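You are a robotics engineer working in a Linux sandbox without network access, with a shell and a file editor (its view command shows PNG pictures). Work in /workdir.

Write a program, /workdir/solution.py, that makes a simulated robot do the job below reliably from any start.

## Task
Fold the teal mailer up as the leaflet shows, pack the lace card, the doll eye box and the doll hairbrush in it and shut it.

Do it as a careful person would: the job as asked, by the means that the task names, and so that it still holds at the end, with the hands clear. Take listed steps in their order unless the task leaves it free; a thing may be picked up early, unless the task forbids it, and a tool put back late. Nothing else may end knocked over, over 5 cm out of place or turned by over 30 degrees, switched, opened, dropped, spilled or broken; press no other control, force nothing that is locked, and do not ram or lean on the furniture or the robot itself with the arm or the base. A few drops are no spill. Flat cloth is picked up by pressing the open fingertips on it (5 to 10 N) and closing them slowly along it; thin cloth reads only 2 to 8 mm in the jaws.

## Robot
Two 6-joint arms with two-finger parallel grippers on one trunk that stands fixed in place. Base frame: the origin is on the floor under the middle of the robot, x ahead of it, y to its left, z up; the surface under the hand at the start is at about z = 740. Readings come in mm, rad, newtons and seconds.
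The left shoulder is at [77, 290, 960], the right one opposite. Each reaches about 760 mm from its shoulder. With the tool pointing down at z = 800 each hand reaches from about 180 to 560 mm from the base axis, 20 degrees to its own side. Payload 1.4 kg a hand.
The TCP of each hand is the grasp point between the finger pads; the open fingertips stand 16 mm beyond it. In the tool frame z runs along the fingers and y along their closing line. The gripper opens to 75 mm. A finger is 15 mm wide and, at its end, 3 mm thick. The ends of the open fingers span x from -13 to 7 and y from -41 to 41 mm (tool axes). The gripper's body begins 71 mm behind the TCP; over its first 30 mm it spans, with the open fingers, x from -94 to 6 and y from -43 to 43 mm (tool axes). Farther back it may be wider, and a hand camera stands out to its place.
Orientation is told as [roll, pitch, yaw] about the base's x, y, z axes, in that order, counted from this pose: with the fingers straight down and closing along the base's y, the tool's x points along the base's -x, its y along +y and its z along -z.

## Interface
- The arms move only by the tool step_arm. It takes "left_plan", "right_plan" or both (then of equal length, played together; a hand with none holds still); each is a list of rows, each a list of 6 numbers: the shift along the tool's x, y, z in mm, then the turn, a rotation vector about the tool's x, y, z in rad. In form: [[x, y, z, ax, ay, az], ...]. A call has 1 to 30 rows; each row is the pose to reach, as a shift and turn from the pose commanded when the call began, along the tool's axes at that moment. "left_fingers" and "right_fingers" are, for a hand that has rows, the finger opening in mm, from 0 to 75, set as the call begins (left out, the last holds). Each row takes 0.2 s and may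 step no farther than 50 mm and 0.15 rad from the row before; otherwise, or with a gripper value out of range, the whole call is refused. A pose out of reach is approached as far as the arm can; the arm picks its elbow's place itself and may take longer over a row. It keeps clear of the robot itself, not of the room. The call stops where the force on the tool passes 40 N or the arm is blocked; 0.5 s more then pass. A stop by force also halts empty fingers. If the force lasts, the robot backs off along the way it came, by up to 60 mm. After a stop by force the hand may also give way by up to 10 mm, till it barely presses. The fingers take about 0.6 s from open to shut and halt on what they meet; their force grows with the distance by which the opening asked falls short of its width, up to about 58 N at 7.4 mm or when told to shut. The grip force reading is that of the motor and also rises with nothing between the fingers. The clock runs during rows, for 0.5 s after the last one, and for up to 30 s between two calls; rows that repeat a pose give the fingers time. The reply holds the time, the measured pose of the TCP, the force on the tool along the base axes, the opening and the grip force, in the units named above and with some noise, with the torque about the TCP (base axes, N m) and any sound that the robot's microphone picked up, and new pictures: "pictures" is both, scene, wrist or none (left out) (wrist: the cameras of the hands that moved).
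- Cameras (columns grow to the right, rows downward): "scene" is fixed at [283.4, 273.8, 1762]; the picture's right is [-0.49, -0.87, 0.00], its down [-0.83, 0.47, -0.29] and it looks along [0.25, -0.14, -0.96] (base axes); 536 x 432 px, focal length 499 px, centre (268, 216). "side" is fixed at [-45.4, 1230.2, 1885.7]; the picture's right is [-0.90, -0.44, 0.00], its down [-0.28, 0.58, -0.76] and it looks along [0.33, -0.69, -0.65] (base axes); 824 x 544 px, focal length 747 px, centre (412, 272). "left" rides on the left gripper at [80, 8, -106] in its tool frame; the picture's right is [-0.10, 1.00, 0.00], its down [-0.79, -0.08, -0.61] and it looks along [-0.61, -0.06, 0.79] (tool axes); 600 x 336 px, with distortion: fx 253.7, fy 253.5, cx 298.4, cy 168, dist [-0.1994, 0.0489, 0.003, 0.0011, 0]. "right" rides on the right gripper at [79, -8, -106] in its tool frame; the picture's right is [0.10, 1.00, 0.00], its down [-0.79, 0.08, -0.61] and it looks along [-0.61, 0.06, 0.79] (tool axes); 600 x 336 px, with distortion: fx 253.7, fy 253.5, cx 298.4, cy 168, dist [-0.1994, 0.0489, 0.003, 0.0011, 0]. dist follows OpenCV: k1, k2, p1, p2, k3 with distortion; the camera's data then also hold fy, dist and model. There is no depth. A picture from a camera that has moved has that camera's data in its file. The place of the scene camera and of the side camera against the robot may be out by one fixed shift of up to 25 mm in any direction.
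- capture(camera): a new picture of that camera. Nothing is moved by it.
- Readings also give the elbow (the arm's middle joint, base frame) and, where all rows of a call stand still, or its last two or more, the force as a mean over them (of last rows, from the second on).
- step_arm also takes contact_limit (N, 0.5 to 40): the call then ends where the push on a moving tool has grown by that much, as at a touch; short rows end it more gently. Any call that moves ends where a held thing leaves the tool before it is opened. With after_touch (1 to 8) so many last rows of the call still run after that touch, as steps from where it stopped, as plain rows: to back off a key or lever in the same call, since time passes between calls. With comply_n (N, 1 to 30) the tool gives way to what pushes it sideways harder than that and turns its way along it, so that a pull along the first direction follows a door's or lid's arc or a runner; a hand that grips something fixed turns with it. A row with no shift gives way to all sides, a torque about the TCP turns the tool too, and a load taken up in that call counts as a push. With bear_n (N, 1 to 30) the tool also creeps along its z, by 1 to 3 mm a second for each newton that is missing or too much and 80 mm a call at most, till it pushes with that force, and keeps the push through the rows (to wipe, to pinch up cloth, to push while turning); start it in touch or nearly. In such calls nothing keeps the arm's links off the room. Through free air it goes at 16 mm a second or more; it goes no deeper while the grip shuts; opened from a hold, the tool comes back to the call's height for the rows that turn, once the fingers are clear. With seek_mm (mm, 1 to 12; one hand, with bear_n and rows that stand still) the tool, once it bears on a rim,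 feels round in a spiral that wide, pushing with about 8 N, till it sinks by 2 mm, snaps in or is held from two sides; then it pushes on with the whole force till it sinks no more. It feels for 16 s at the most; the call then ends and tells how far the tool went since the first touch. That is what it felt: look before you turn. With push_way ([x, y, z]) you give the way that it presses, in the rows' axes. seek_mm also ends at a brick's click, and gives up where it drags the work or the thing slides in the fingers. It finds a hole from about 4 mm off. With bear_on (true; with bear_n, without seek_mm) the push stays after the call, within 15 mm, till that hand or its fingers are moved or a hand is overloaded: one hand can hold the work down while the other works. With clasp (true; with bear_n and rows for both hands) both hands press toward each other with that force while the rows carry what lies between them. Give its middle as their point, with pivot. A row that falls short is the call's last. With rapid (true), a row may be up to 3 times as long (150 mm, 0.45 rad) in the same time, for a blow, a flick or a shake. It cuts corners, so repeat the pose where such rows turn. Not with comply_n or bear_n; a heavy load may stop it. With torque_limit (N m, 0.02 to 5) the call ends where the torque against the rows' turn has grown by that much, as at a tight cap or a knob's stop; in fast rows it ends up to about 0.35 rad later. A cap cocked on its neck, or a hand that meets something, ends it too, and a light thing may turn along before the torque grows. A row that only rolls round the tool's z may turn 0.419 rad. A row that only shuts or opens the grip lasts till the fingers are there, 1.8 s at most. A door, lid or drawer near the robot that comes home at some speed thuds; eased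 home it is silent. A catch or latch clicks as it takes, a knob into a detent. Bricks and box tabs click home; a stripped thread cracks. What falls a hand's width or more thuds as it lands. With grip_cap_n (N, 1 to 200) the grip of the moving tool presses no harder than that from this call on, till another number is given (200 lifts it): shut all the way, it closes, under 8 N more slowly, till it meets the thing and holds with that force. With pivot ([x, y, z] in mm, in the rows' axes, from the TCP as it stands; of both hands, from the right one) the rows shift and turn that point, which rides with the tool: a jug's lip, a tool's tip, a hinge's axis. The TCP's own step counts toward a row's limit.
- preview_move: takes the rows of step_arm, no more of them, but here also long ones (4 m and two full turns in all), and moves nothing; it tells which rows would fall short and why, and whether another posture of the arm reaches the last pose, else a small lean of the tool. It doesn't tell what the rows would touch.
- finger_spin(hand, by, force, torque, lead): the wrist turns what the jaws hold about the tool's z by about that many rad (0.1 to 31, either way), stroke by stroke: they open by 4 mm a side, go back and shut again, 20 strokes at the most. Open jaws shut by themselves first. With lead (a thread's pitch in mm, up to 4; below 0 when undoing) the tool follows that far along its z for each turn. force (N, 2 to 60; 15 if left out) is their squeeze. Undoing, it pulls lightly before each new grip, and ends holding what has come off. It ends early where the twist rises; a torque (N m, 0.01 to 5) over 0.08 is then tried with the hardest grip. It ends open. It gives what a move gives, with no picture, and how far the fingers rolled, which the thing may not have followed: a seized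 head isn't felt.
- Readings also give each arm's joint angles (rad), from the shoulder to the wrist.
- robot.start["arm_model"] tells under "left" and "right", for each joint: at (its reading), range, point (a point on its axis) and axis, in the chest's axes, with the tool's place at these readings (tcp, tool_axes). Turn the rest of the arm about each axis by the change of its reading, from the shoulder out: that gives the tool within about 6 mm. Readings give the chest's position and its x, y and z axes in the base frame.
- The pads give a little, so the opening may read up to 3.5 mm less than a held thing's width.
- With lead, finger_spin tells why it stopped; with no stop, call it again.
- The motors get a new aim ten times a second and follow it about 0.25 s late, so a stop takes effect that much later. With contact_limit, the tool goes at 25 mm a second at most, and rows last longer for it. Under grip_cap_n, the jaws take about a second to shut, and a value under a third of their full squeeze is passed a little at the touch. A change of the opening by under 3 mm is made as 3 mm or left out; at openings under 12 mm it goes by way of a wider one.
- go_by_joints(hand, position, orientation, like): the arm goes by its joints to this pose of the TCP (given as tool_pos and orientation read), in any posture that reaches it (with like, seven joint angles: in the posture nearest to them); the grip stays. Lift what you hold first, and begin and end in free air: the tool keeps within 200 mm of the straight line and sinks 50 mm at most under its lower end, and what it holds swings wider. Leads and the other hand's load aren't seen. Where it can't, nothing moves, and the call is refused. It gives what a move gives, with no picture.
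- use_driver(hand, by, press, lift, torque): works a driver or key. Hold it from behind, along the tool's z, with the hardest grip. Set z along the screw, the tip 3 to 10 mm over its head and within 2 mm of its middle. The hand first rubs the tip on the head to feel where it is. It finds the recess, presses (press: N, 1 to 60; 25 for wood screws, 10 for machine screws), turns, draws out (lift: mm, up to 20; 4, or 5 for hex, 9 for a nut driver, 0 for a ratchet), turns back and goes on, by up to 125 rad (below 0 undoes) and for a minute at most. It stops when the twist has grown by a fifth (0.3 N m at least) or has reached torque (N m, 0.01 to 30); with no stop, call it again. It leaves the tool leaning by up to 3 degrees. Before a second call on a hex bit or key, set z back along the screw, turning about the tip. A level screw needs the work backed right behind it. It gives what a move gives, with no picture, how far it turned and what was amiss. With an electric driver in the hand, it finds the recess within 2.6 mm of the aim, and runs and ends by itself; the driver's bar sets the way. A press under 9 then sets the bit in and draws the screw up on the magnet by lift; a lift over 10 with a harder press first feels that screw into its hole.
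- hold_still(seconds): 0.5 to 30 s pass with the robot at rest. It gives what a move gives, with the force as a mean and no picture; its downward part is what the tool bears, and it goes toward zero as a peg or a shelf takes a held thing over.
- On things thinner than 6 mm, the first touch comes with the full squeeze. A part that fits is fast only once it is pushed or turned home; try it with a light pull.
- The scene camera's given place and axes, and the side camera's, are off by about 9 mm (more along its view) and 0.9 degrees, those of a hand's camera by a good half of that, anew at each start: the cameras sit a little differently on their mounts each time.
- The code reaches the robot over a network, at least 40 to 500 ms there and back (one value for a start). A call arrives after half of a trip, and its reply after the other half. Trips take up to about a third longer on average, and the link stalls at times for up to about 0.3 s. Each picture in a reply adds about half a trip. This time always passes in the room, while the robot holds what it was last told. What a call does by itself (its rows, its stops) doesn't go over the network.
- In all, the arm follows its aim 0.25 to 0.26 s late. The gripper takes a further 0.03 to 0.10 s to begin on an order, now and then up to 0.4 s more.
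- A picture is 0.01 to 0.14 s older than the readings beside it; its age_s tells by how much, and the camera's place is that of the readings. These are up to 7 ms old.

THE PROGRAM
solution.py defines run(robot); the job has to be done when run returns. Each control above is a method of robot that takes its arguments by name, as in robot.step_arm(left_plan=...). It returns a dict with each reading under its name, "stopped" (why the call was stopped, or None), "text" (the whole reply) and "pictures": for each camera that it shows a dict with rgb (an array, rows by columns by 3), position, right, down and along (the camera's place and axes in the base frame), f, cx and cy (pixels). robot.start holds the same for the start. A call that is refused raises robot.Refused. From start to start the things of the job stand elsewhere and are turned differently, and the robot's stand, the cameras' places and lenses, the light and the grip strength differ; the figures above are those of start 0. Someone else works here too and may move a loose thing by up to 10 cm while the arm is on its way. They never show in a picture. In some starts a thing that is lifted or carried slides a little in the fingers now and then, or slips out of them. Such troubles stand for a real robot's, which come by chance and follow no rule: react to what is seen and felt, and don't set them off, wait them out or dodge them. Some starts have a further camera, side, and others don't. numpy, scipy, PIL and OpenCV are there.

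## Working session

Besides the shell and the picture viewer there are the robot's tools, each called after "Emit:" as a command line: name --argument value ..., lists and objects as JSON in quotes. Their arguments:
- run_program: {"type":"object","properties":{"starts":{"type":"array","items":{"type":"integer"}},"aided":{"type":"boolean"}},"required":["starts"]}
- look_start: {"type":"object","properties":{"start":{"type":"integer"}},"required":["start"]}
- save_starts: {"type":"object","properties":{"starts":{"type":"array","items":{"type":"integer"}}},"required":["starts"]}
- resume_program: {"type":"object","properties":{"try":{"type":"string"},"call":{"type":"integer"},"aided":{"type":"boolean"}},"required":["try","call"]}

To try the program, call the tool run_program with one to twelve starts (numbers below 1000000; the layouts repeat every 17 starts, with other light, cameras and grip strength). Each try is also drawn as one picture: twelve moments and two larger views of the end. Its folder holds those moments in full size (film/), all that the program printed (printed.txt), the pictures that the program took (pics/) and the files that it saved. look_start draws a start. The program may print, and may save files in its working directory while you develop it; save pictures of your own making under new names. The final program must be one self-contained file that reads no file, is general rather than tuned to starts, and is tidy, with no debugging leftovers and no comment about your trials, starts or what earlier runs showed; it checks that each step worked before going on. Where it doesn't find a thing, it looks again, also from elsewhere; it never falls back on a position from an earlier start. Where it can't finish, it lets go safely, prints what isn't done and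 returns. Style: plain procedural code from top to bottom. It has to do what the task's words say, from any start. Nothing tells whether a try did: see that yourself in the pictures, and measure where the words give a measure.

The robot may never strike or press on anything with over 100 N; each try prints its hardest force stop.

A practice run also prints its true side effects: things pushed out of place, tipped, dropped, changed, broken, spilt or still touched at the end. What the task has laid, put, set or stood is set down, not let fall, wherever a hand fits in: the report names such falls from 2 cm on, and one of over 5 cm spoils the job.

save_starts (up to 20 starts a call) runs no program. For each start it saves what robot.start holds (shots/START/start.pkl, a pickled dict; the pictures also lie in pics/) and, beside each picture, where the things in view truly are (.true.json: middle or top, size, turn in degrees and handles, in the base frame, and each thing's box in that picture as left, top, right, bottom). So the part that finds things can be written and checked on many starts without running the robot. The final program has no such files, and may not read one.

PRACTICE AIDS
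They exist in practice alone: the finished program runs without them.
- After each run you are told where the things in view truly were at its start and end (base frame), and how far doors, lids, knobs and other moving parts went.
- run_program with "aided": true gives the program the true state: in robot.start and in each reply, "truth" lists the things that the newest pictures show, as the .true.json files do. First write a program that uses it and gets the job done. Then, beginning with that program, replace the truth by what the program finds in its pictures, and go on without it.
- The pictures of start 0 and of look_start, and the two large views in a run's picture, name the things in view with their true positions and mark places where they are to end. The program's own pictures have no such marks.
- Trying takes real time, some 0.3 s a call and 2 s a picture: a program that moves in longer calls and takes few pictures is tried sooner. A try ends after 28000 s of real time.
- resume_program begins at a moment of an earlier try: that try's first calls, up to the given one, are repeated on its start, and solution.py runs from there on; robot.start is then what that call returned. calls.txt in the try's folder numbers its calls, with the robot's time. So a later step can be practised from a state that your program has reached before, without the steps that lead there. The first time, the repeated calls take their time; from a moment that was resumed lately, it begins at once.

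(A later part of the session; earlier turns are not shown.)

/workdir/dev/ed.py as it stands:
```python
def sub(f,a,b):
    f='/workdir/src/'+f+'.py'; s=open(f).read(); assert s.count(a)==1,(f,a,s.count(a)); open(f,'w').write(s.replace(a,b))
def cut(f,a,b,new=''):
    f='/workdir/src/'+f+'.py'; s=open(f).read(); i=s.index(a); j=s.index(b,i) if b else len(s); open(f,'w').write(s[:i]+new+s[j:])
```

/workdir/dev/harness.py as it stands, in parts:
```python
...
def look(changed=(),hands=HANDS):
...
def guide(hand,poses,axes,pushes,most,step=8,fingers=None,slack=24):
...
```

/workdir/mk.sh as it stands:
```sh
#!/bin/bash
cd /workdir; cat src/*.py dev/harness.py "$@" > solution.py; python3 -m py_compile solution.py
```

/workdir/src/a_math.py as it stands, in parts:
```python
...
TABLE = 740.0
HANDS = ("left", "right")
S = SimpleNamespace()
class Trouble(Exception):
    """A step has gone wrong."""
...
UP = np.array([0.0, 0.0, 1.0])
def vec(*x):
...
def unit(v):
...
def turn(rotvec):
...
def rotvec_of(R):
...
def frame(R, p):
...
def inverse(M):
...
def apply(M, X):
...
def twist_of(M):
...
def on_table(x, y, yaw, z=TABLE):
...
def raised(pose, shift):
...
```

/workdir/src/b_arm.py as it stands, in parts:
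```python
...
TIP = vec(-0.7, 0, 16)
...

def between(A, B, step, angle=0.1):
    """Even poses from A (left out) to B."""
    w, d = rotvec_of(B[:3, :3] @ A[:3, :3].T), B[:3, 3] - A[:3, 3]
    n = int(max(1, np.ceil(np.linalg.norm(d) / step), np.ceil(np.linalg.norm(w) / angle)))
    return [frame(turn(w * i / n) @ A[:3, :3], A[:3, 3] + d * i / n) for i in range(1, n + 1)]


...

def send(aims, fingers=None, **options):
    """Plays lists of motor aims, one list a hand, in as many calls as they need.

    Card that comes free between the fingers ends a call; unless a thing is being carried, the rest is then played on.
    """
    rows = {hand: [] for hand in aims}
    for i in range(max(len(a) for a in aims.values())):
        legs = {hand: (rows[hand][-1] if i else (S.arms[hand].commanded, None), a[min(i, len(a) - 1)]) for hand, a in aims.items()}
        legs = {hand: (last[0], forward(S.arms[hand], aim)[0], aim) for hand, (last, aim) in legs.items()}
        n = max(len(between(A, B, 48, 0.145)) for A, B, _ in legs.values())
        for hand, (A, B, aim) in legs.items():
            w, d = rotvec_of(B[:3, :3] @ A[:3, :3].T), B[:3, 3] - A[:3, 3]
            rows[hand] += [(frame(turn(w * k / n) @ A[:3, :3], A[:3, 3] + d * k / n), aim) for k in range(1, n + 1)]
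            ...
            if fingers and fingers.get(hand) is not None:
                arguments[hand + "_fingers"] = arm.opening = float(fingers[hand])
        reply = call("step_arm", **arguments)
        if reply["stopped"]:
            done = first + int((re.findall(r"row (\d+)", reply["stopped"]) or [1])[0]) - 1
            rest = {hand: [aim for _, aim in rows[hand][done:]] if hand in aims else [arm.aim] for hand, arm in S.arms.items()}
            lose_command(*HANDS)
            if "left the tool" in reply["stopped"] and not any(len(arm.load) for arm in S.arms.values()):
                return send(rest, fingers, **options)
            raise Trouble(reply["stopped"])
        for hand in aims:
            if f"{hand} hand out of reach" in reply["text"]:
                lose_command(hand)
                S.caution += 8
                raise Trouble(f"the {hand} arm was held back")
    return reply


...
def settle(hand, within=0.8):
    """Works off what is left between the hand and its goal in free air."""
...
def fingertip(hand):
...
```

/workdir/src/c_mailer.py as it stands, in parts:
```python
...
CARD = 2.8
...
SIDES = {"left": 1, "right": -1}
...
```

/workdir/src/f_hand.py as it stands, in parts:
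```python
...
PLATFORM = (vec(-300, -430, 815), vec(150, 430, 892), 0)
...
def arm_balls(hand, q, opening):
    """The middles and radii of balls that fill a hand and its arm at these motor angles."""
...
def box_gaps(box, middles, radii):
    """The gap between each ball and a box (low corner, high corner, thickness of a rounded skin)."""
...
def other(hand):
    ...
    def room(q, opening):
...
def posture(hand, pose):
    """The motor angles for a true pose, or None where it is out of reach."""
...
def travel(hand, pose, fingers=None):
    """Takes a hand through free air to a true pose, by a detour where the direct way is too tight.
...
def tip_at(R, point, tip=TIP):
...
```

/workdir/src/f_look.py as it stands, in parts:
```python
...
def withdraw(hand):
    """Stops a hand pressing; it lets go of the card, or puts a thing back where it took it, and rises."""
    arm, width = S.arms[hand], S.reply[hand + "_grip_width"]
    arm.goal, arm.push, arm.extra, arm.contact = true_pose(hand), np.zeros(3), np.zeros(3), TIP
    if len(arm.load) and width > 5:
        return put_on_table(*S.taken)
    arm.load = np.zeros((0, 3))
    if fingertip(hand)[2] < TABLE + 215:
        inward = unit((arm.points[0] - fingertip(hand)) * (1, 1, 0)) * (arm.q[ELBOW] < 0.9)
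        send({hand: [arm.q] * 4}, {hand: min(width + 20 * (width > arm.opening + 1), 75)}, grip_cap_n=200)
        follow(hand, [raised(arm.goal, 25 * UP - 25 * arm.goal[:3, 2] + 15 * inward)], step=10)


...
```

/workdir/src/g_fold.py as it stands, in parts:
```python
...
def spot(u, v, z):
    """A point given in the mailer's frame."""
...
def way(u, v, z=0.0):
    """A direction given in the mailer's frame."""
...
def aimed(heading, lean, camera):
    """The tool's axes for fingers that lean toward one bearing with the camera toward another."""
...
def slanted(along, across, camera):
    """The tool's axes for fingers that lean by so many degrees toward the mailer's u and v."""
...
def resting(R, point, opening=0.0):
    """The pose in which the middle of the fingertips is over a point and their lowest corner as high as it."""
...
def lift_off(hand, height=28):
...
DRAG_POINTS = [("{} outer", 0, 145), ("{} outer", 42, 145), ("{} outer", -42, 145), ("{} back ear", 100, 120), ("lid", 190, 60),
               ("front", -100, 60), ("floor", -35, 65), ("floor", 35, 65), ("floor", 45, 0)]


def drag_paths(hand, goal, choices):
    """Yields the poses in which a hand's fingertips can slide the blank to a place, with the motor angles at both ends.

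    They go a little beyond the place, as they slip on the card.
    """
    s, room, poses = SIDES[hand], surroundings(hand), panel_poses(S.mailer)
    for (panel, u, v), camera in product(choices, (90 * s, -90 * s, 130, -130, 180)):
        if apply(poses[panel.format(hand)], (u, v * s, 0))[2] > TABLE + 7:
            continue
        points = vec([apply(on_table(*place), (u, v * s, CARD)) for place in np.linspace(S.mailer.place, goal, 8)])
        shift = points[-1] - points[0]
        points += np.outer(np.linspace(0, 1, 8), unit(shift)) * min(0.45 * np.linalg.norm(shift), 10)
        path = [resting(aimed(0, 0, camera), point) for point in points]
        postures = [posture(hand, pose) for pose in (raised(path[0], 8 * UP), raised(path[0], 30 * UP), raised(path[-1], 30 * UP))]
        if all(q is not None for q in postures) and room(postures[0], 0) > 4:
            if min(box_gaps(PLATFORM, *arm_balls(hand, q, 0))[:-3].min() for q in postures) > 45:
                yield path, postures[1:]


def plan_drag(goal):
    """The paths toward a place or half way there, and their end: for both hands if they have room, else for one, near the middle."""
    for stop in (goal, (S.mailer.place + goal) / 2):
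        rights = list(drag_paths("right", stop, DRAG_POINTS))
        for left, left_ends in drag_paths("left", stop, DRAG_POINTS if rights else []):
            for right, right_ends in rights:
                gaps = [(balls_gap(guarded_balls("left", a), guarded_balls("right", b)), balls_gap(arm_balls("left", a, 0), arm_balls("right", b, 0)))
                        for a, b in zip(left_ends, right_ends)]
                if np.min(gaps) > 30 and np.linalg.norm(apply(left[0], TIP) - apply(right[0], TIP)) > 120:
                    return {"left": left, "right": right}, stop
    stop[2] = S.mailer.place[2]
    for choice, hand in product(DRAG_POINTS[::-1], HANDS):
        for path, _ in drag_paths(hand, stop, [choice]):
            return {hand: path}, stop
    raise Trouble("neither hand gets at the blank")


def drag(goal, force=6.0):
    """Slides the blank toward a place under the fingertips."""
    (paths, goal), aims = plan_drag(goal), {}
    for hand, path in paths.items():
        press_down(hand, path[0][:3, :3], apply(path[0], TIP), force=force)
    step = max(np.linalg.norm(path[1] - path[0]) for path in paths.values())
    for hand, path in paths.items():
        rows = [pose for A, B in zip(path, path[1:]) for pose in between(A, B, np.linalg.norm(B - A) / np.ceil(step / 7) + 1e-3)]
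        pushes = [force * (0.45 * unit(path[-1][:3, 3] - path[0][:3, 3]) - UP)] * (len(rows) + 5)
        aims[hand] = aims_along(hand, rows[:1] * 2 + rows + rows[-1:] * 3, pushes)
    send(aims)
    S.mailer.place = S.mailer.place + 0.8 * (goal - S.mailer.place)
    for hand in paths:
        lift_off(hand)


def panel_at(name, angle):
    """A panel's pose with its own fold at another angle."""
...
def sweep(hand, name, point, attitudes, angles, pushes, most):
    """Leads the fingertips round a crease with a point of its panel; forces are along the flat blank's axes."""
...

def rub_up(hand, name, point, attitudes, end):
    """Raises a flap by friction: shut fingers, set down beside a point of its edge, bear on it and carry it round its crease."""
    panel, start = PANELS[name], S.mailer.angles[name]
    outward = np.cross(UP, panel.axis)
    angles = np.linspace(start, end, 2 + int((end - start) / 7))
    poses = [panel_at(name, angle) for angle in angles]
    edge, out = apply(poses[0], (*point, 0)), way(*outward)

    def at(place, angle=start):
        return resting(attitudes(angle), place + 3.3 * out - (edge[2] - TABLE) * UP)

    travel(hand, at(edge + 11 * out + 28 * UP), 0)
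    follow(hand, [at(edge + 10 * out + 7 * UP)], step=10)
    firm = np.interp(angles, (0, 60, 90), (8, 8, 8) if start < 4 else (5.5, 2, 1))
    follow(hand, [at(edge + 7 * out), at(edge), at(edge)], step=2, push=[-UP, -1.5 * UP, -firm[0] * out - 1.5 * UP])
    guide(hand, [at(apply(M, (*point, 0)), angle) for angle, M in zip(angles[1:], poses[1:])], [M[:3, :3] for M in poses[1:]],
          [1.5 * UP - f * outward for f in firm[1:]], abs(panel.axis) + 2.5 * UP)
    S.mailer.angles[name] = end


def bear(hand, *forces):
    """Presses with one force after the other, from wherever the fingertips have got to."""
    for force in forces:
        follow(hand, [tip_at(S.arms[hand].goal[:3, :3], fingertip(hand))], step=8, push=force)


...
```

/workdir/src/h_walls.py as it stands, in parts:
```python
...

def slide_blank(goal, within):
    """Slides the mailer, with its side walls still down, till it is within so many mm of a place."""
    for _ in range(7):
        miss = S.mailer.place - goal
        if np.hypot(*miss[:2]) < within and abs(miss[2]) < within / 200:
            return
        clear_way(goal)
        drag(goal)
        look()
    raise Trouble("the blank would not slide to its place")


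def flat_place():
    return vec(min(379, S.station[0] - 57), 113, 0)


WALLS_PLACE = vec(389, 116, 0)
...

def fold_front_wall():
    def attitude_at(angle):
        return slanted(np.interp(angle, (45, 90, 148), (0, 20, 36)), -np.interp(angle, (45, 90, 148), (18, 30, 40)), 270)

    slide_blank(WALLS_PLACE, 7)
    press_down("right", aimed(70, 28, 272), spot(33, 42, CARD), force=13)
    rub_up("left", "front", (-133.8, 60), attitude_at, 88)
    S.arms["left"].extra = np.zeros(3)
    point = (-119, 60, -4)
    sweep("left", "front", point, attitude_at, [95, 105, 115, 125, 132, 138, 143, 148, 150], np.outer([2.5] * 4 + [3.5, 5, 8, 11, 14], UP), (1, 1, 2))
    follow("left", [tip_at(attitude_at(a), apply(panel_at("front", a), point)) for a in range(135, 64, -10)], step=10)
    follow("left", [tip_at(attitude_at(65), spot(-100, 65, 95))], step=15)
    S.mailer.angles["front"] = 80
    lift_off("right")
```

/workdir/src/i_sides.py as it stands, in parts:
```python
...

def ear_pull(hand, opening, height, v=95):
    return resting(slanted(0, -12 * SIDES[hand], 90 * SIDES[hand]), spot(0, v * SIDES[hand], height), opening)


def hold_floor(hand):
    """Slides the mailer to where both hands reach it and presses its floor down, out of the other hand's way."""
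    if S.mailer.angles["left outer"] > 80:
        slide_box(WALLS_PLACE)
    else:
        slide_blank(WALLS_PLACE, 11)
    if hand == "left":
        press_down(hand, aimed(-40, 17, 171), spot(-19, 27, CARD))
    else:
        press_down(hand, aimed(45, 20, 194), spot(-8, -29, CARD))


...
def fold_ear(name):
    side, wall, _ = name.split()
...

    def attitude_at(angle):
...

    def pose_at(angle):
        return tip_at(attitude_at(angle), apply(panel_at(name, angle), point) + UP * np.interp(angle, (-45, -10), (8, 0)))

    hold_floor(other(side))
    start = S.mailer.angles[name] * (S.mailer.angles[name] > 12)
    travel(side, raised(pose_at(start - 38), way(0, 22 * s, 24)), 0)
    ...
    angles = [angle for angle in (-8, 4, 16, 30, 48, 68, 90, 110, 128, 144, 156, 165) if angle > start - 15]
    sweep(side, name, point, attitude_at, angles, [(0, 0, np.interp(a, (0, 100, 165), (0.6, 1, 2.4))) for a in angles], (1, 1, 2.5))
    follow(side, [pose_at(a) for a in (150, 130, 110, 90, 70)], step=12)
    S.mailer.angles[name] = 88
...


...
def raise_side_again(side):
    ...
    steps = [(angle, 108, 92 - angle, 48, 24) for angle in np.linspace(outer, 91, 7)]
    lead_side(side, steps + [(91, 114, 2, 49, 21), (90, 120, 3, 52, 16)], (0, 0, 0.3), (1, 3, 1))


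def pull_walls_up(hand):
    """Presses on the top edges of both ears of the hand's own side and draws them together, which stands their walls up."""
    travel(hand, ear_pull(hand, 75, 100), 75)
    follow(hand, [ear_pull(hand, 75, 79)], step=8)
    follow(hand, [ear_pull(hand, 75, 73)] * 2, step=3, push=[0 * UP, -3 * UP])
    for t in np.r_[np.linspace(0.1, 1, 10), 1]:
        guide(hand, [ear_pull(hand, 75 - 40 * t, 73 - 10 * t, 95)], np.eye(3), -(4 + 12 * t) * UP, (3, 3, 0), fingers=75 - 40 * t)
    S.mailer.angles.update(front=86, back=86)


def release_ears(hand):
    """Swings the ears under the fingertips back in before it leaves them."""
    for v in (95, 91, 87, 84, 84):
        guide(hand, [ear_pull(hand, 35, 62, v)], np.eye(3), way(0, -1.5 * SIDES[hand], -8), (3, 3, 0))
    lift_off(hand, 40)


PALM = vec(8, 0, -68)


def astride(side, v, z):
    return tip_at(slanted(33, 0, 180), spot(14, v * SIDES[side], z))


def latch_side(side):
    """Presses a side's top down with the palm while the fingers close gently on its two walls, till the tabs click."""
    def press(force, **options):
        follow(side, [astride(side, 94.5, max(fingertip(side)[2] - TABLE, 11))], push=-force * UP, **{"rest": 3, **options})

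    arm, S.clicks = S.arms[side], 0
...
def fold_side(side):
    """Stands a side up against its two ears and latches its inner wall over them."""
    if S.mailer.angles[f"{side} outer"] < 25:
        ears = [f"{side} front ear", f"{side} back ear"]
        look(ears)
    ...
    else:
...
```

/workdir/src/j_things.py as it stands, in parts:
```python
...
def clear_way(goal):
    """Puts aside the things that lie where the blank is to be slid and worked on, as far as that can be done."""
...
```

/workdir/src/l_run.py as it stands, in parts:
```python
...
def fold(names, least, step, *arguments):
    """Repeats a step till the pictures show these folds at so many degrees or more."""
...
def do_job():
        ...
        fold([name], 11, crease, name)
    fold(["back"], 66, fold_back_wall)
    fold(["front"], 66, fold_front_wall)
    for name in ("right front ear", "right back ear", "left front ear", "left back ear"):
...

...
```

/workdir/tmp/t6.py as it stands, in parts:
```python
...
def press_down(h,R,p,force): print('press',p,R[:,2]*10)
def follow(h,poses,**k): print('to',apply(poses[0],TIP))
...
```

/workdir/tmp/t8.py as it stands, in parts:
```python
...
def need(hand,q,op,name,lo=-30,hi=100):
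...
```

```bash
cd /workdir && cat > tmp/p5.py <<'EOF'
import sys; sys.path.insert(0,'dev')
from ed import *
sub('b_arm','''def send(aims, fingers=None, **options):
    """Plays lists of motor aims, one list a hand, in as many calls as they need.

    Card that comes free between the fingers ends a call; unless a thing is being carried, the rest is then played on.
    """''','''def send(aims, fingers=None, jolts=0, **options):
    """Plays lists of motor aims, one list a hand, in as many calls as they need.

    Card that comes free between the fingers ends a call; unless a thing is being carried, the rest is then played on.
    So it is after as many stops by force as jolts are expected.
    """''')
sub('b_arm','''                return send(rest, fingers, **options)
''','''                return send(rest, fingers, jolts, **options)
            if "force on the tool" in reply["stopped"] and jolts:
                return send(rest, fingers, jolts - 1, **options)
''')
sub('f_look','''        follow(hand, [raised(arm.goal, 25 * UP - 25 * arm.goal[:3, 2] + 15 * inward)], step=10)
''','''        for back in (72, 45, 20):
            pose = raised(arm.goal, (98 - back) * UP - back * arm.goal[:3, 2] + 15 * inward)
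            q = posture(hand, pose)
            if q is not None and box_gaps(PLATFORM, *arm_balls(hand, q, 0))[:-3].min() > 25:
                return follow(hand, [pose], step=10)
''')
cut('g_fold','def rub_up(','def bear(','')
sub('g_fold','def drag_paths(hand, goal, choices):','def drag_paths(hand, goal, choices, opening=0):')
sub('g_fold','''        points = vec([apply(on_table(*place), (u, v * s, CARD)) for place in np.linspace(S.mailer.place, goal, 8)])
        shift = points[-1] - points[0]
        points += np.outer(np.linspace(0, 1, 8), unit(shift)) * min(0.45 * np.linalg.norm(shift), 10)
        path = [resting(aimed(0, 0, camera), point) for point in points]
''','''        grip = inverse(poses["floor"]) @ resting(aimed(0, 0, camera), spot(u, v * s, CARD))
        shift = (on_table(*goal) @ grip - poses["floor"] @ grip)[:3, 3]
        beyond = unit(shift) * min(0.45 * np.linalg.norm(shift), 10)
        path = [raised(on_table(*(S.mailer.place + t * (goal - S.mailer.place))) @ grip, t * beyond) for t in np.linspace(0, 1, 8)]
''')
sub('g_fold','room(postures[0], 0) > 4','room(postures[0], opening) > 4')
sub('g_fold','''("floor", -35, 65), ("floor", 35, 65), ("floor", 45, 0)]''','''("floor", -35, 65), ("floor", 35, 65), ("floor", 10, 0)]''')
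sub('g_fold','''    """The paths toward a place or half way there, and their end: for both hands if they have room, else for one, near the middle."""''','''    """The paths toward a place or half way there, and their end: for both hands if they have room, else for one with open fingers."""''')
sub('g_fold','''    stop[2] = S.mailer.place[2]
    for choice, hand in product(DRAG_POINTS[::-1], HANDS):
        for path, _ in drag_paths(hand, stop, [choice]):
''','''    for stop, choice, hand in product((goal, stop), (("floor", 15, 0), ("floor", 0, 50), ("{} outer", 0, 135)), HANDS):
        for path, _ in drag_paths(hand, stop, [choice], 70):
''')
sub('g_fold','''def drag(goal, force=6.0):
    """Slides the blank toward a place under the fingertips."""
    (paths, goal), aims = plan_drag(goal), {}
    for hand, path in paths.items():
        press_down(hand, path[0][:3, :3], apply(path[0], TIP), force=force)
    step = max(np.linalg.norm(path[1] - path[0]) for path in paths.values())
    for hand, path in paths.items():
        rows = [pose for A, B in zip(path, path[1:]) for pose in between(A, B, np.linalg.norm(B - A) / np.ceil(step / 7) + 1e-3)]
''','''def drag(goal):
    """Slides the blank toward a place under the fingertips."""
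    (paths, goal), aims = plan_drag(goal), {}
    opening, force = (0, 6) if len(paths) == 2 else (70, 9)
    for hand, path in paths.items():
        press_down(hand, path[0][:3, :3], apply(path[0], TIP), opening, force)
    count = max(len(between(*path[:2], 7, 0.04)) for path in paths.values())
    for hand, path in paths.items():
        rows = [part_way(A, B, k / count) for A, B in zip(path, path[1:]) for k in range(1, count + 1)]
''')
sub('b_arm','''def between(A, B, step, angle=0.1):
    """Even poses from A (left out) to B."""
    w, d = rotvec_of(B[:3, :3] @ A[:3, :3].T), B[:3, 3] - A[:3, 3]
    n = int(max(1, np.ceil(np.linalg.norm(d) / step), np.ceil(np.linalg.norm(w) / angle)))
    return [frame(turn(w * i / n) @ A[:3, :3], A[:3, 3] + d * i / n) for i in range(1, n + 1)]
''','''def part_way(A, B, share):
    return frame(turn(share * rotvec_of(B[:3, :3] @ A[:3, :3].T)) @ A[:3, :3], A[:3, 3] + share * (B[:3, 3] - A[:3, 3]))


def between(A, B, step, angle=0.1):
    """Even poses from A (left out) to B."""
    twist = twist_of(inverse(A) @ B)
    n = int(max(1, np.ceil(np.linalg.norm(twist[:3]) / step), np.ceil(np.linalg.norm(twist[3:]) / angle)))
    return [part_way(A, B, i / n) for i in range(1, n + 1)]
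''')
sub('b_arm','''            w, d = rotvec_of(B[:3, :3] @ A[:3, :3].T), B[:3, 3] - A[:3, 3]
            rows[hand] += [(frame(turn(w * k / n) @ A[:3, :3], A[:3, 3] + d * k / n), aim) for k in range(1, n + 1)]
''','''            rows[hand] += [(part_way(A, B, k / n), aim) for k in range(1, n + 1)]
''')
cut('h_walls','def slide_blank(goal, within):','def flat_place','''def slide_blank(goal, within):
    """Slides the mailer, with its side walls still down, till it is within so many mm of a place, or nearly so after many drags."""
    for drags in range(8):
        miss = S.mailer.place - goal
        if max(np.hypot(*miss[:2]), 200 * abs(miss[2])) < within * max(1, drags / 2 - 0.5):
            return
        clear_way(goal)
        drag(goal)
        look()
    raise Trouble("the blank would not slide to its place")


''')
cut('h_walls','def fold_front_wall():',None,'''def front_attitude(angle):
    return slanted(np.interp(angle, (45, 90, 148), (0, 20, 36)), -np.interp(angle, (45, 90, 148), (18, 30, 40)), 270)


def raise_front_wall():
    """Sets the shut fingers down beside the front wall's edge and carries that round the crease with their side."""
    start, out = S.mailer.angles["front"], way(-1, 0)
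    angles = np.linspace(start, 88, 2 + int((88 - start) / 7))
    poses = [panel_at("front", angle) for angle in angles]
    edges = [apply(M, (-133.8, 60, 0)) for M in poses]
    firm, lift = np.interp(angles, (0, 60, 90), (5.5, 2, 1)), np.interp(angles, (20, 45, 90), (1.5, 2.8, 3.2))

    def at(edge, angle=start):
        return resting(front_attitude(angle), edge + 3.3 * out - min(edges[0][2] - TABLE, 20) * UP)

    travel("left", at(edges[0] + 11 * out + 28 * UP), 0)
    follow("left", [at(edges[0] + 10 * out + 7 * UP)], step=10)
    follow("left", [at(edges[0] + 7 * out), at(edges[0]), at(edges[0])], step=2, push=[-UP, -1.5 * UP, -firm[0] * out - 1.5 * UP])
    guide("left", list(map(at, edges[1:], angles[1:])), [M[:3, :3] for M in poses[1:]], np.c_[firm, 0 * firm, lift][1:], (0, 1, 3))
    S.arms["left"].extra = np.zeros(3)


def fold_front_wall():
    slide_blank(WALLS_PLACE, 7)
    press_down("right", aimed(70, 28, 272), spot(33, 42, CARD), force=13)
    raise_front_wall()
    point, angles = (-119, 60, -4), (95, 105, 115, 125, 132, 138, 143, 148, 150)
    sweep("left", "front", point, front_attitude, angles, np.outer([3, 3, 3, 3, 3.5, 5, 8, 11, 14], UP), (1, 1, 2))
    follow("left", [tip_at(front_attitude(a), apply(panel_at("front", a), point)) for a in range(135, 64, -10)], step=10)
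    follow("left", [tip_at(front_attitude(65), spot(-100, 65, 95))], step=15)
    S.mailer.angles["front"] = 80
    lift_off("right")


''')
sub('i_sides','''        return tip_at(attitude_at(angle), apply(panel_at(name, angle), point) + UP * np.interp(angle, (-45, -10), (8, 0)))
''','''        return tip_at(attitude_at(angle), np.maximum(apply(panel_at(name, angle), point), (TABLE + 13) * UP - 1e4 * (1 - UP)))
''')
sub('i_sides','''    sweep(side, name, point, attitude_at, angles, [(0, 0, np.interp(a, (0, 100, 165), (0.6, 1, 2.4))) for a in angles], (1, 1, 2.5))
''','''    pushes = np.outer(np.interp(angles, (0, 100, 165), (0.6, 1, 2.4)), UP)
    guide(side, [pose_at(angle) for angle in angles], [panel_at(name, angle)[:3, :3] for angle in angles], pushes, (1, 1, 2.5))
''')
sub('i_sides','''        return tip_at(attitude_at(angle), np.maximum(apply(panel_at(name, angle), point), (TABLE + 13) * UP - 1e4 * (1 - UP)))
''','''        x, y, z = apply(panel_at(name, angle), point)
        return tip_at(attitude_at(angle), (x, y, max(z, TABLE + 13)))
''')
cut('i_sides','def ear_pull(','def hold_floor','''def ear_pull(hand, opening, height, v=96, u=0):
    return resting(slanted(0, -12 * SIDES[hand], 90 * SIDES[hand]), spot(u, v * SIDES[hand], height), opening)


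''')
cut('i_sides','def pull_walls_up(hand):','PALM =','''def pull_walls_up(hand):
    """Presses on the top edges of both ears of the hand's own side and draws them together, which stands their walls up."""
    middle = 0.6 * (S.mailer.angles["front"] - S.mailer.angles["back"])
    aside = np.zeros(3)
    travel(hand, ear_pull(hand, 75, 100, u=middle), 75)
    for _ in range(3):
        follow(hand, [raised(ear_pull(hand, 75, 80, u=middle), aside)], step=8)
        settle(hand)
        follow(hand, [raised(ear_pull(hand, 75, 73, u=middle), aside)] * 2, step=3, push=[0 * UP, -3 * UP])
        miss = (spot(middle, 96 * SIDES[hand], 0) - fingertip(hand)) * (1, 1, 0)
        if np.linalg.norm(miss) < 4.5:
            break
        aside += 0.6 * miss
    for t in np.r_[-0.2, -0.1, np.linspace(0, 1, 11), 1]:
        opening = min(75 - 40 * t, 75)
        pose = ear_pull(hand, opening, 73 - 10 * max(t, 0), u=middle * min(1 - t, 1))
        guide(hand, [pose], np.eye(3), -np.interp(t, (-0.3, 0, 1), (3, 10, 16)) * UP, (3, 3, 0), fingers=opening, slack=12)
    S.mailer.angles.update(front=86, back=86)


def release_ears(hand):
    """Swings the ears under the fingertips back in before it leaves them."""
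    for v in (95, 91, 87, 84, 84):
        if (fingertip(hand) - spot(0, 0, 0)) @ way(0, SIDES[hand]) > 86:
            guide(hand, [ear_pull(hand, 35, 62, v)], np.eye(3), way(0, -1.5 * SIDES[hand], -8), (3, 3, 0), slack=60)
    lift_off(hand, 40)


''')
sub('i_sides','''push=-force * UP, **{"rest": 3, **options})''','''push=-force * UP, jolts=2, **{"rest": 3, **options})''')
cut('i_sides','''    if S.mailer.angles[f"{side} outer"] < 25:
        ears''','''    hold_floor(other(side))
    if side_bend''','''    ears = [f"{hand} {wall} ear" for hand in {side, "right"} for wall in ("front", "back") if S.mailer.angles[f"{hand} outer"] < 25]
    look(ears)
    for name in sorted(ears):
        fold([name], 78, fold_ear, name)
''')
sub('l_run','fold(["back"], 66,','fold(["back"], 70,')
sub('l_run','fold(["front"], 66,','fold(["front"], 73,')
EOF
python3 tmp/p5.py; grep -n "rub_up" src/*.py dev/harness.py; python3 tmp/t4.py | grep -v "'right'"
cat > dev/x.py <<'EOF'
RESUME=('086_start1',607)
def main():
    fold(["left outer"], 80, fold_side, 'left'); fold(["right outer"], 80, fold_side, 'right')
EOF
./mk.sh dev/x.py
```

```text
1 1 [400. 307.] 18 {'left': [15, 0]} 1.00 2.8s
3 1 [426. 323.] -25 {'left': [15, 0]} 1.00 3.6s
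7 1 [459. 253.] -2 {'left': [15, 0]} 1.00 4.0s
7 2 [384. 284.] 13 {'left': [15, 0]} 1.00 4.4s
13 1 [377. 322.] -28 {'left': [15, 0]} 1.00 5.8s
2.540675640106201
```

Emit:
resume_program --try "086_start1" --call 607 --aided true

```text
start 1: the program ran to its end; ended at 1650 s after 346 calls; force stops 0; side effects: none; picture: runs/089_start1/film.png
truly, at the start (base frame, mm): teal mailer middle [345.0, 260.0, 741.0], turned -66.0 degrees; lace card middle [525.0, -63.0, 748.0], turned 119.0 degrees; teal mailer inside top [349.0, 262.0, 743.0], turned -66.0 degrees; doll eye box middle [437.0, -122.0, 748.0], turned 161.0 degrees; doll hairbrush middle [600.0, -67.0, 748.0], turned 96.0 degrees; pinned hair strip middle [285.0, -496.0, 756.0], turned 0.0 degrees; pinned hair strip middle [341.0, -496.0, 756.0], turned 0.0 degrees; teal mailer back wall middle [435.0, 300.0, 741.0], turned to -0.0 degrees (shut 90.0, open 0.0); pinned hair strip middle [397.0, -496.0, 756.0], turned 0.0 degrees; teal mailer front wall middle [256.0, 221.0, 741.0], turned to 0.0 degrees (shut 90.0, open 0.0); teal mailer right outer wall middle [399.0, 137.0, 741.0], turned to -0.0 degrees (shut 90.0, open 0.0); teal mailer right back ear middle [483.0, 187.0, 741.0], turned to 0.0 degrees (shut 90.0, open 0.0); teal mailer left outer wall middle [291.0, 384.0, 741.0], turned to 0.0 degrees (shut 90.0, open 0.0); pinned hair strip middle [453.0, -496.0, 756.0], turned 0.0 degrees; teal mailer right front ear middle [306.0, 109.0, 741.0], turned to -0.0 degrees (shut 90.0, open 0.0); teal mailer left back ear middle [384.0, 412.0, 741.0], turned to 0.0 degrees (shut 90.0, open 0.0)
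truly, at the end (base frame, mm): teal mailer middle [391.0, 119.0, 741.0], turned -91.0 degrees; lace card middle [517.0, -118.0, 748.0], turned -158.0 degrees; teal mailer inside top [395.0, 119.0, 743.0], turned -91.0 degrees; doll eye box middle [238.0, -109.0, 748.0], turned -98.0 degrees; doll hairbrush middle [503.0, -346.0, 748.0], turned -64.0 degrees; teal mailer left lid wing middle [455.0, 233.0, 875.0], turned to 7.2 degrees (shut 90.0, open 0.0); teal mailer right lid wing middle [456.0, 4.0, 874.0], turned to -0.9 degrees (shut 90.0, open 0.0); teal mailer left wall top middle [392.0, 214.0, 815.0], turned to 89.4 degrees (shut 90.0, open 0.0); teal mailer right wall top middle [390.0, 24.0, 815.0], turned to 88.9 degrees (shut 90.0, open 0.0); teal mailer tuck flap middle [462.0, 118.0, 967.0], turned to -1.4 degrees (shut 90.0, open 0.0); teal mailer left front ear middle [358.0, 215.0, 777.0], turned to 89.5 degrees (shut 90.0, open 0.0); teal mailer right front ear middle [356.0, 25.0, 777.0], turned to 89.5 degrees (shut 90.0, open 0.0); teal mailer left outer wall middle [393.0, 218.0, 778.0], turned to 89.6 degrees (shut 90.0, open 0.0); teal mailer right outer wall middle [390.0, 21.0, 778.0], turned to 89.6 degrees (shut 90.0, open 0.0); teal mailer left inner wall middle [392.0, 211.0, 779.0], turned to 90.1 degrees (shut 90.0, open 0.0); teal mailer right inner wall middle [390.0, 28.0, 779.0], turned to 90.5 degrees (shut 90.0, open 0.0)
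truly, parts that move: teal mailer back wall turns from 90 (shut) to 0 (open) degrees: -0 at the start, -0 to 92 on the way, 88.8 at the end; teal mailer front wall turns from 90 (shut) to 0 (open) degrees: 0 at the start, 0 to 92.1 on the way, 89.3 at the end; teal mailer right outer wall turns from 90 (shut) to 0 (open) degrees: -0 at the start, -0 to 90.4 on the way, 89.6 at the end; teal mailer right back ear turns from 90 (shut) to 0 (open) degrees: 0 at the start, 0 to 166.4 on the way, 89.5 at the end; teal mailer left outer wall turns from 90 (shut) to 0 (open) degrees: 0 at the start, 0 to 99.5 on the way, 89.6 at the end; teal mailer right front ear turns from 90 (shut) to 0 (open) degrees: -0 at the start, -0 to 166.1 on the way, 89.5 at the end; teal mailer left back ear turns from 90 (shut) to 0 (open) degrees: 0 at the start, 0 to 150.3 on the way, 89.5 at the end; teal mailer left lid wing turns from 90 (shut) to 0 (open) degrees: 27.1 at the start, -4.5 to 27.1 on the way, 7.2 at the end
real 287 cpu 38 sim 1649.9
```

```bash
cd /workdir && cat runs/089_start1/out.txt | cut -c1-220
```

```text
fold_side t1071 (377 109 -9) off 1 -1 -1 s97 front=77 back=67 LFear=85/85 LBear=88/85 Lwing=28/27 Louter=51/51 Ltop=10/1 Linner=53/61 RFear=78/80 RBear=65/66 Rinner=15/15 ck 614
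slide_bla t1111 (391 115 -2) off 1 -0 -1 s96 Ltop=10/1 Linner=53/60 ck 633
fold t1167 (391 114 -2) off 1 -1 -1 s97 Ltop=11/1 Linner=52/60 RBear=88/89 fold_e~4 ck 658
  at 693 ['fold_side', 'pull_walls_up', 'guide', 'guide'] Backing off: the right fingers are held up
fold t1252 (395 112 -2) off 0 -1 -0 s70,18,25,22,95 back=81 LBear=93/85 Lwing=7/7 Louter=56/57 Ltop=10/2 Linner=54/61 RFear=71/73 raise_~11 pull_w~12 ck 712
fold_side t1266 (395 112 -2) off 0 -1 -0 s95 LFear=90/85 LBear=94/85 Ltop=10/2 Linner=54/61 RFear=71/73 RBear=84/85 ck 719
fold t1318 (395 113 -2) off 0 -0 -0 s95 LFear=91/85 LBear=94/85 Ltop=10/2 Linner=55/61 RFear=89/90 fold_e~7 ck 742
  at 778 ['fold_side', 'pull_walls_up', 'guide', 'guide'] Backing off: the right fingers are held up
fold t1394 (404 110 -2) off 1 -1 -0 s96 front=79/77 back=75 LFear=91/85 LBear=93/85 Louter=56/56 Ltop=9/0 Linner=54/61 raise_~12 pull_w~13 ck 791
fold_side t1402 (404 110 -2) off 1 -1 -0 s94 LFear=91/85 LBear=93/85 Ltop=9/0 Linner=54/61 RFear=89/90 RBear=84/85 ck 798
slide_bla t1440 (389 117 -1) off 1 -1 -1 s94 LFear=92/85 LBear=92/85 Ltop=9/0 Linner=54/61 ck 816
  SOUND 869 heard: click, click
fold t1549 (391 118 -1) off 1 -1 -1 s91 front=90/89 back=89/89 Louter=90/90 Ltop=91/90 Linner=90/90 raise_~5 pull_w~4 latch_~8 releas~7 ck 890
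fold_side t1556 (391 118 -1) off 1 -1 -1 s91 RFear=89/90 RBear=88/89 ck 897
  SOUND 936 heard: click, click
fold t1646 (393 119 -1) off 2 -0 0 s91 Router=91/90 Rtop=91/89 Rinner=90/90 raise_~5 latch_~5 ck 953
real 287 cpu 38 sim 1649.9
```

```bash
cd /workdir && python3 dev/lg.py 89.1 right 684 694 89.1:658| cut -c1-80; python3 dev/lg.py 89.1 right 766 779 89.1:742| cut -c1-80; python3 dev/lg.py 89.1 left 680 698 89.1:658| cut -c1-80 | sed -n '1,3p;13,30p'
```

```text
684 tip 8 -98 74 | err -1 -2 0 | rot 0 | F 2 3 10 | w 75.0  
685 tip 9 -98 73 | err 1 -2 0 | rot 0 | F 0 0 10 | w 70.8  
686 tip 9 -96 73 | err 3 0 0 | rot 1 | F 0 -1 10 | w 66.6  
687 tip 10 -95 72 | err 4 1 1 | rot 1 | F 2 1 10 | w 62.7  
688 tip 11 -97 72 | err 6 -1 1 | rot 1 | F 2 0 10 | w 58.8  
689 tip 11 -95 71 | err 7 1 1 | rot 1 | F -2 -4 13 | w 54.9  
690 tip 12 -95 71 | err 8 1 2 | rot 2 | F 5 2 12 | w 51.0  
691 tip 12 -94 69 | err 9 2 2 | rot 2 | F 2 -1 15 | w 47.1  
692 tip 12 -94 69 | err 11 2 3 | rot 2 | F 3 -1 16 | w 43.5  
693 tip 13 -94 68 | err 12 2 2 | rot 2 | F 4 0 19 | w 39.6  
694 tip 13 -94 68 | err 12 2 2 | rot 2 | F 4 0 18 | w 39.6  
766 tip -5 -97 73 | err 0 -1 -1 | rot 0 | F -1 -2 5 | w 74.4  
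767 tip -5 -96 74 | err 0 0 -1 | rot 0 | F 5 3 7 | w 74.4  
768 tip -4 -98 73 | err 1 -2 -1 | rot 0 | F 0 0 8 | w 74.4  
769 tip -6 -96 73 | err -2 0 -1 | rot 0 | F 5 3 10 | w 71.4  
770 tip -8 -97 72 | err -4 -1 -1 | rot 0 | F -2 -3 12 | w 67.2  
771 tip -9 -97 72 | err -5 -1 0 | rot 0 | F 2 2 14 | w 63.3  
772 tip -10 -98 71 | err -7 -2 1 | rot 1 | F -5 -2 14 | w 59.4  
773 tip -10 -98 71 | err -8 -2 2 | rot 1 | F 1 3 15 | w 55.5  
774 tip -11 -98 71 | err -9 -2 2 | rot 2 | F -5 -3 16 | w 51.6  
775 tip -11 -98 71 | err -9 -2 3 | rot 2 | F 0 2 18 | w 46.8  
776 tip -11 -98 70 | err -10 -2 4 | rot 2 | F -5 0 18 | w 43.2  
777 tip -11 -98 70 | err -11 -2 5 | rot 2 | F -2 0 21 | w 39.6  
778 tip -12 -98 70 | err -12 -2 5 | rot 2 | F -6 -4 20 | w 35.7  
779 tip 0 -96 66 | err 0 0 2 | rot 0 | F -5 -2 17 | w 35.7  
680 tip -5 65 64 | err 7 -9 8 | rot 3 | F -3 0 10 | w 52.2  
681 tip -5 65 64 | err 7 -9 8 | rot 3 | F -3 0 9 | w 52.2  
682 tip -5 65 64 | err 7 -9 8 | rot 3 | F -3 0 10 | w 52.2  
692 tip -4 65 63 | err 7 -9 8 | rot 3 | F -3 0 11 | w 52.2  
693 tip -4 65 63 | err 7 -9 8 | rot 3 | F -3 1 10 | w 52.2  
694 tip -4 65 64 | err 0 0 1 | rot 0 | F -1 0 4 | w 52.2  
695 tip -37 74 153 | err 1 2 1 | rot 0 | F -1 2 -2 | w 52.2  
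696 tip -37 74 153 | err 1 1 1 | rot 0 | F 1 -1 -3 | w 52.2  
697 tip -37 74 154 | err 2 1 2 | rot 0 | F 0 0 -2 | w 52.2  
698 tip -48 137 192 | err -3 -22 -38 | rot 47 | F -3 0 -2 | w 52.2  
```

```bash
cd /workdir && cat > tmp/p6.py <<'EOF'
import sys; sys.path.insert(0,'dev')
from ed import *
sub('i_sides','steps + [(91, 114, 2, 49, 21), (90, 120, 3, 52, 16)]','steps + [(91, 108, 2, 52, 20), (90, 109, 3, 58, 15)]')
sub('i_sides','fingers=opening, slack=12)','fingers=opening, slack=14)')
EOF
python3 tmp/p6.py; cat > dev/x.py <<'EOF'
RESUME=('086_start1',607)
def main():
    fold(["left outer"], 80, fold_side, 'left')
EOF
./mk.sh dev/x.py
```

```text
(no output)
```

Emit:
resume_program --try "086_start1" --call 607 --aided true

```text
start 1: the program ran to its end; ended at 1338 s after 150 calls; force stops 0; side effects: none; picture: runs/090_start1/film.png
truly, at the start (base frame, mm): teal mailer middle [345.0, 260.0, 741.0], turned -66.0 degrees; lace card middle [525.0, -63.0, 748.0], turned 119.0 degrees; teal mailer inside top [349.0, 262.0, 743.0], turned -66.0 degrees; doll eye box middle [437.0, -122.0, 748.0], turned 161.0 degrees; doll hairbrush middle [600.0, -67.0, 748.0], turned 96.0 degrees; pinned hair strip middle [285.0, -496.0, 756.0], turned 0.0 degrees; pinned hair strip middle [341.0, -496.0, 756.0], turned 0.0 degrees; teal mailer back wall middle [435.0, 300.0, 741.0], turned to -0.0 degrees (shut 90.0, open 0.0); pinned hair strip middle [397.0, -496.0, 756.0], turned 0.0 degrees; teal mailer front wall middle [256.0, 221.0, 741.0], turned to 0.0 degrees (shut 90.0, open 0.0); teal mailer right outer wall middle [399.0, 137.0, 741.0], turned to -0.0 degrees (shut 90.0, open 0.0); teal mailer right back ear middle [483.0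, 187.0, 741.0], turned to 0.0 degrees (shut 90.0, open 0.0); teal mailer left outer wall middle [291.0, 384.0, 741.0], turned to 0.0 degrees (shut 90.0, open 0.0); pinned hair strip middle [453.0, -496.0, 756.0], turned 0.0 degrees; teal mailer right front ear middle [306.0, 109.0, 741.0], turned to -0.0 degrees (shut 90.0, open 0.0); teal mailer left back ear middle [384.0, 412.0, 741.0], turned to 0.0 degrees (shut 90.0, open 0.0)
truly, at the end (base frame, mm): teal mailer middle [392.0, 122.0, 741.0], turned -93.0 degrees; lace card middle [517.0, -118.0, 748.0], turned -158.0 degrees; teal mailer inside top [396.0, 121.0, 743.0], turned -93.0 degrees; doll eye box middle [238.0, -109.0, 748.0], turned -98.0 degrees; doll hairbrush middle [503.0, -346.0, 748.0], turned -64.0 degrees; teal mailer right lid wing middle [452.0, 4.0, 874.0], turned to -0.7 degrees (shut 90.0, open 0.0); teal mailer left lid wing middle [455.0, 231.0, 875.0], turned to 20.3 degrees (shut 90.0, open 0.0); teal mailer left wall top middle [397.0, 217.0, 815.0], turned to 87.0 degrees (shut 90.0, open 0.0); teal mailer tuck flap middle [464.0, 118.0, 967.0], turned to -1.3 degrees (shut 90.0, open 0.0); teal mailer left front ear middle [362.0, 219.0, 778.0], turned to 89.5 degrees (shut 90.0, open 0.0); teal mailer right front ear middle [351.0, 28.0, 778.0], turned to 88.8 degrees (shut 90.0, open 0.0); teal mailer left outer wall middle [397.0, 220.0, 778.0], turned to 89.6 degrees (shut 90.0, open 0.0); teal mailer left inner wall middle [397.0, 213.0, 779.0], turned to 92.4 degrees (shut 90.0, open 0.0); teal mailer lid middle [458.0, 118.0, 874.0], turned to -1.5 degrees (shut 90.0, open 0.0); teal mailer right back ear middle [421.0, 24.0, 777.0], turned to 88.3 degrees (shut 90.0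, open 0.0); teal mailer left back ear middle [432.0, 215.0, 777.0], turned to 89.5 degrees (shut 90.0, open 0.0)
truly, parts that move: teal mailer back wall turns from 90 (shut) to 0 (open) degrees: -0 at the start, -0 to 88.7 on the way, 88.4 at the end; teal mailer front wall turns from 90 (shut) to 0 (open) degrees: 0 at the start, 0 to 88 on the way, 88 at the end; teal mailer right outer wall turns from 90 (shut) to 0 (open) degrees: -0 at the start, -0 to 0.4 on the way, 0 at the end; teal mailer right back ear turns from 90 (shut) to 0 (open) degrees: 0 at the start, 0 to 164.2 on the way, 88.3 at the end; teal mailer left outer wall turns from 90 (shut) to 0 (open) degrees: 0 at the start, 0 to 94.1 on the way, 89.6 at the end; teal mailer right front ear turns from 90 (shut) to 0 (open) degrees: -0 at the start, -0 to 162.5 on the way, 88.8 at the end; teal mailer left back ear turns from 90 (shut) to 0 (open) degrees: 0 at the start, 0 to 129.5 on the way, 89.5 at the end; teal mailer left inner wall turns from 90 (shut) to 0 (open) degrees: 60.6 at the start, 60.3 to 137.1 on the way, 92.4 at the end
real 131 cpu 8 sim 1337.8
```

```bash
cd /workdir && cat runs/090_start1/out.txt | cut -c1-220; echo "" > dev/x.py; ./mk.sh dev/x.py
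```

```text
fold_side t1071 (377 109 -9) off 1 -1 -1 s97 front=77 back=67 LFear=85/85 LBear=88/85 Lwing=28/27 Louter=51/51 Ltop=10/1 Linner=53/61 RFear=78/80 RBear=65/66 Rinner=15/15 ck 614
slide_bla t1111 (392 116 -1) off 0 -1 -0 s97 Ltop=10/1 Linner=52/60 ck 633
fold t1166 (392 117 -1) off 0 -0 -0 s98 Ltop=11/1 Linner=52/60 RBear=87/88 fold_e~5 ck 658
fold t1220 (392 116 -1) off -0 -1 -0 s97 front=71/70 Ltop=11/1 Linner=52/60 RFear=87/89 fold_e~7 ck 682
  SOUND 738 heard: click, click
fold t1334 (392 120 -4) off 0 -2 -1 s96 front=89/88 back=88/88 Lwing=21/20 Louter=90/90 Ltop=94/87 Linner=90/92 raise_~4 pull_w~4 latch_~7 releas~17 ck 757
real 131 cpu 8 sim 1337.8
```

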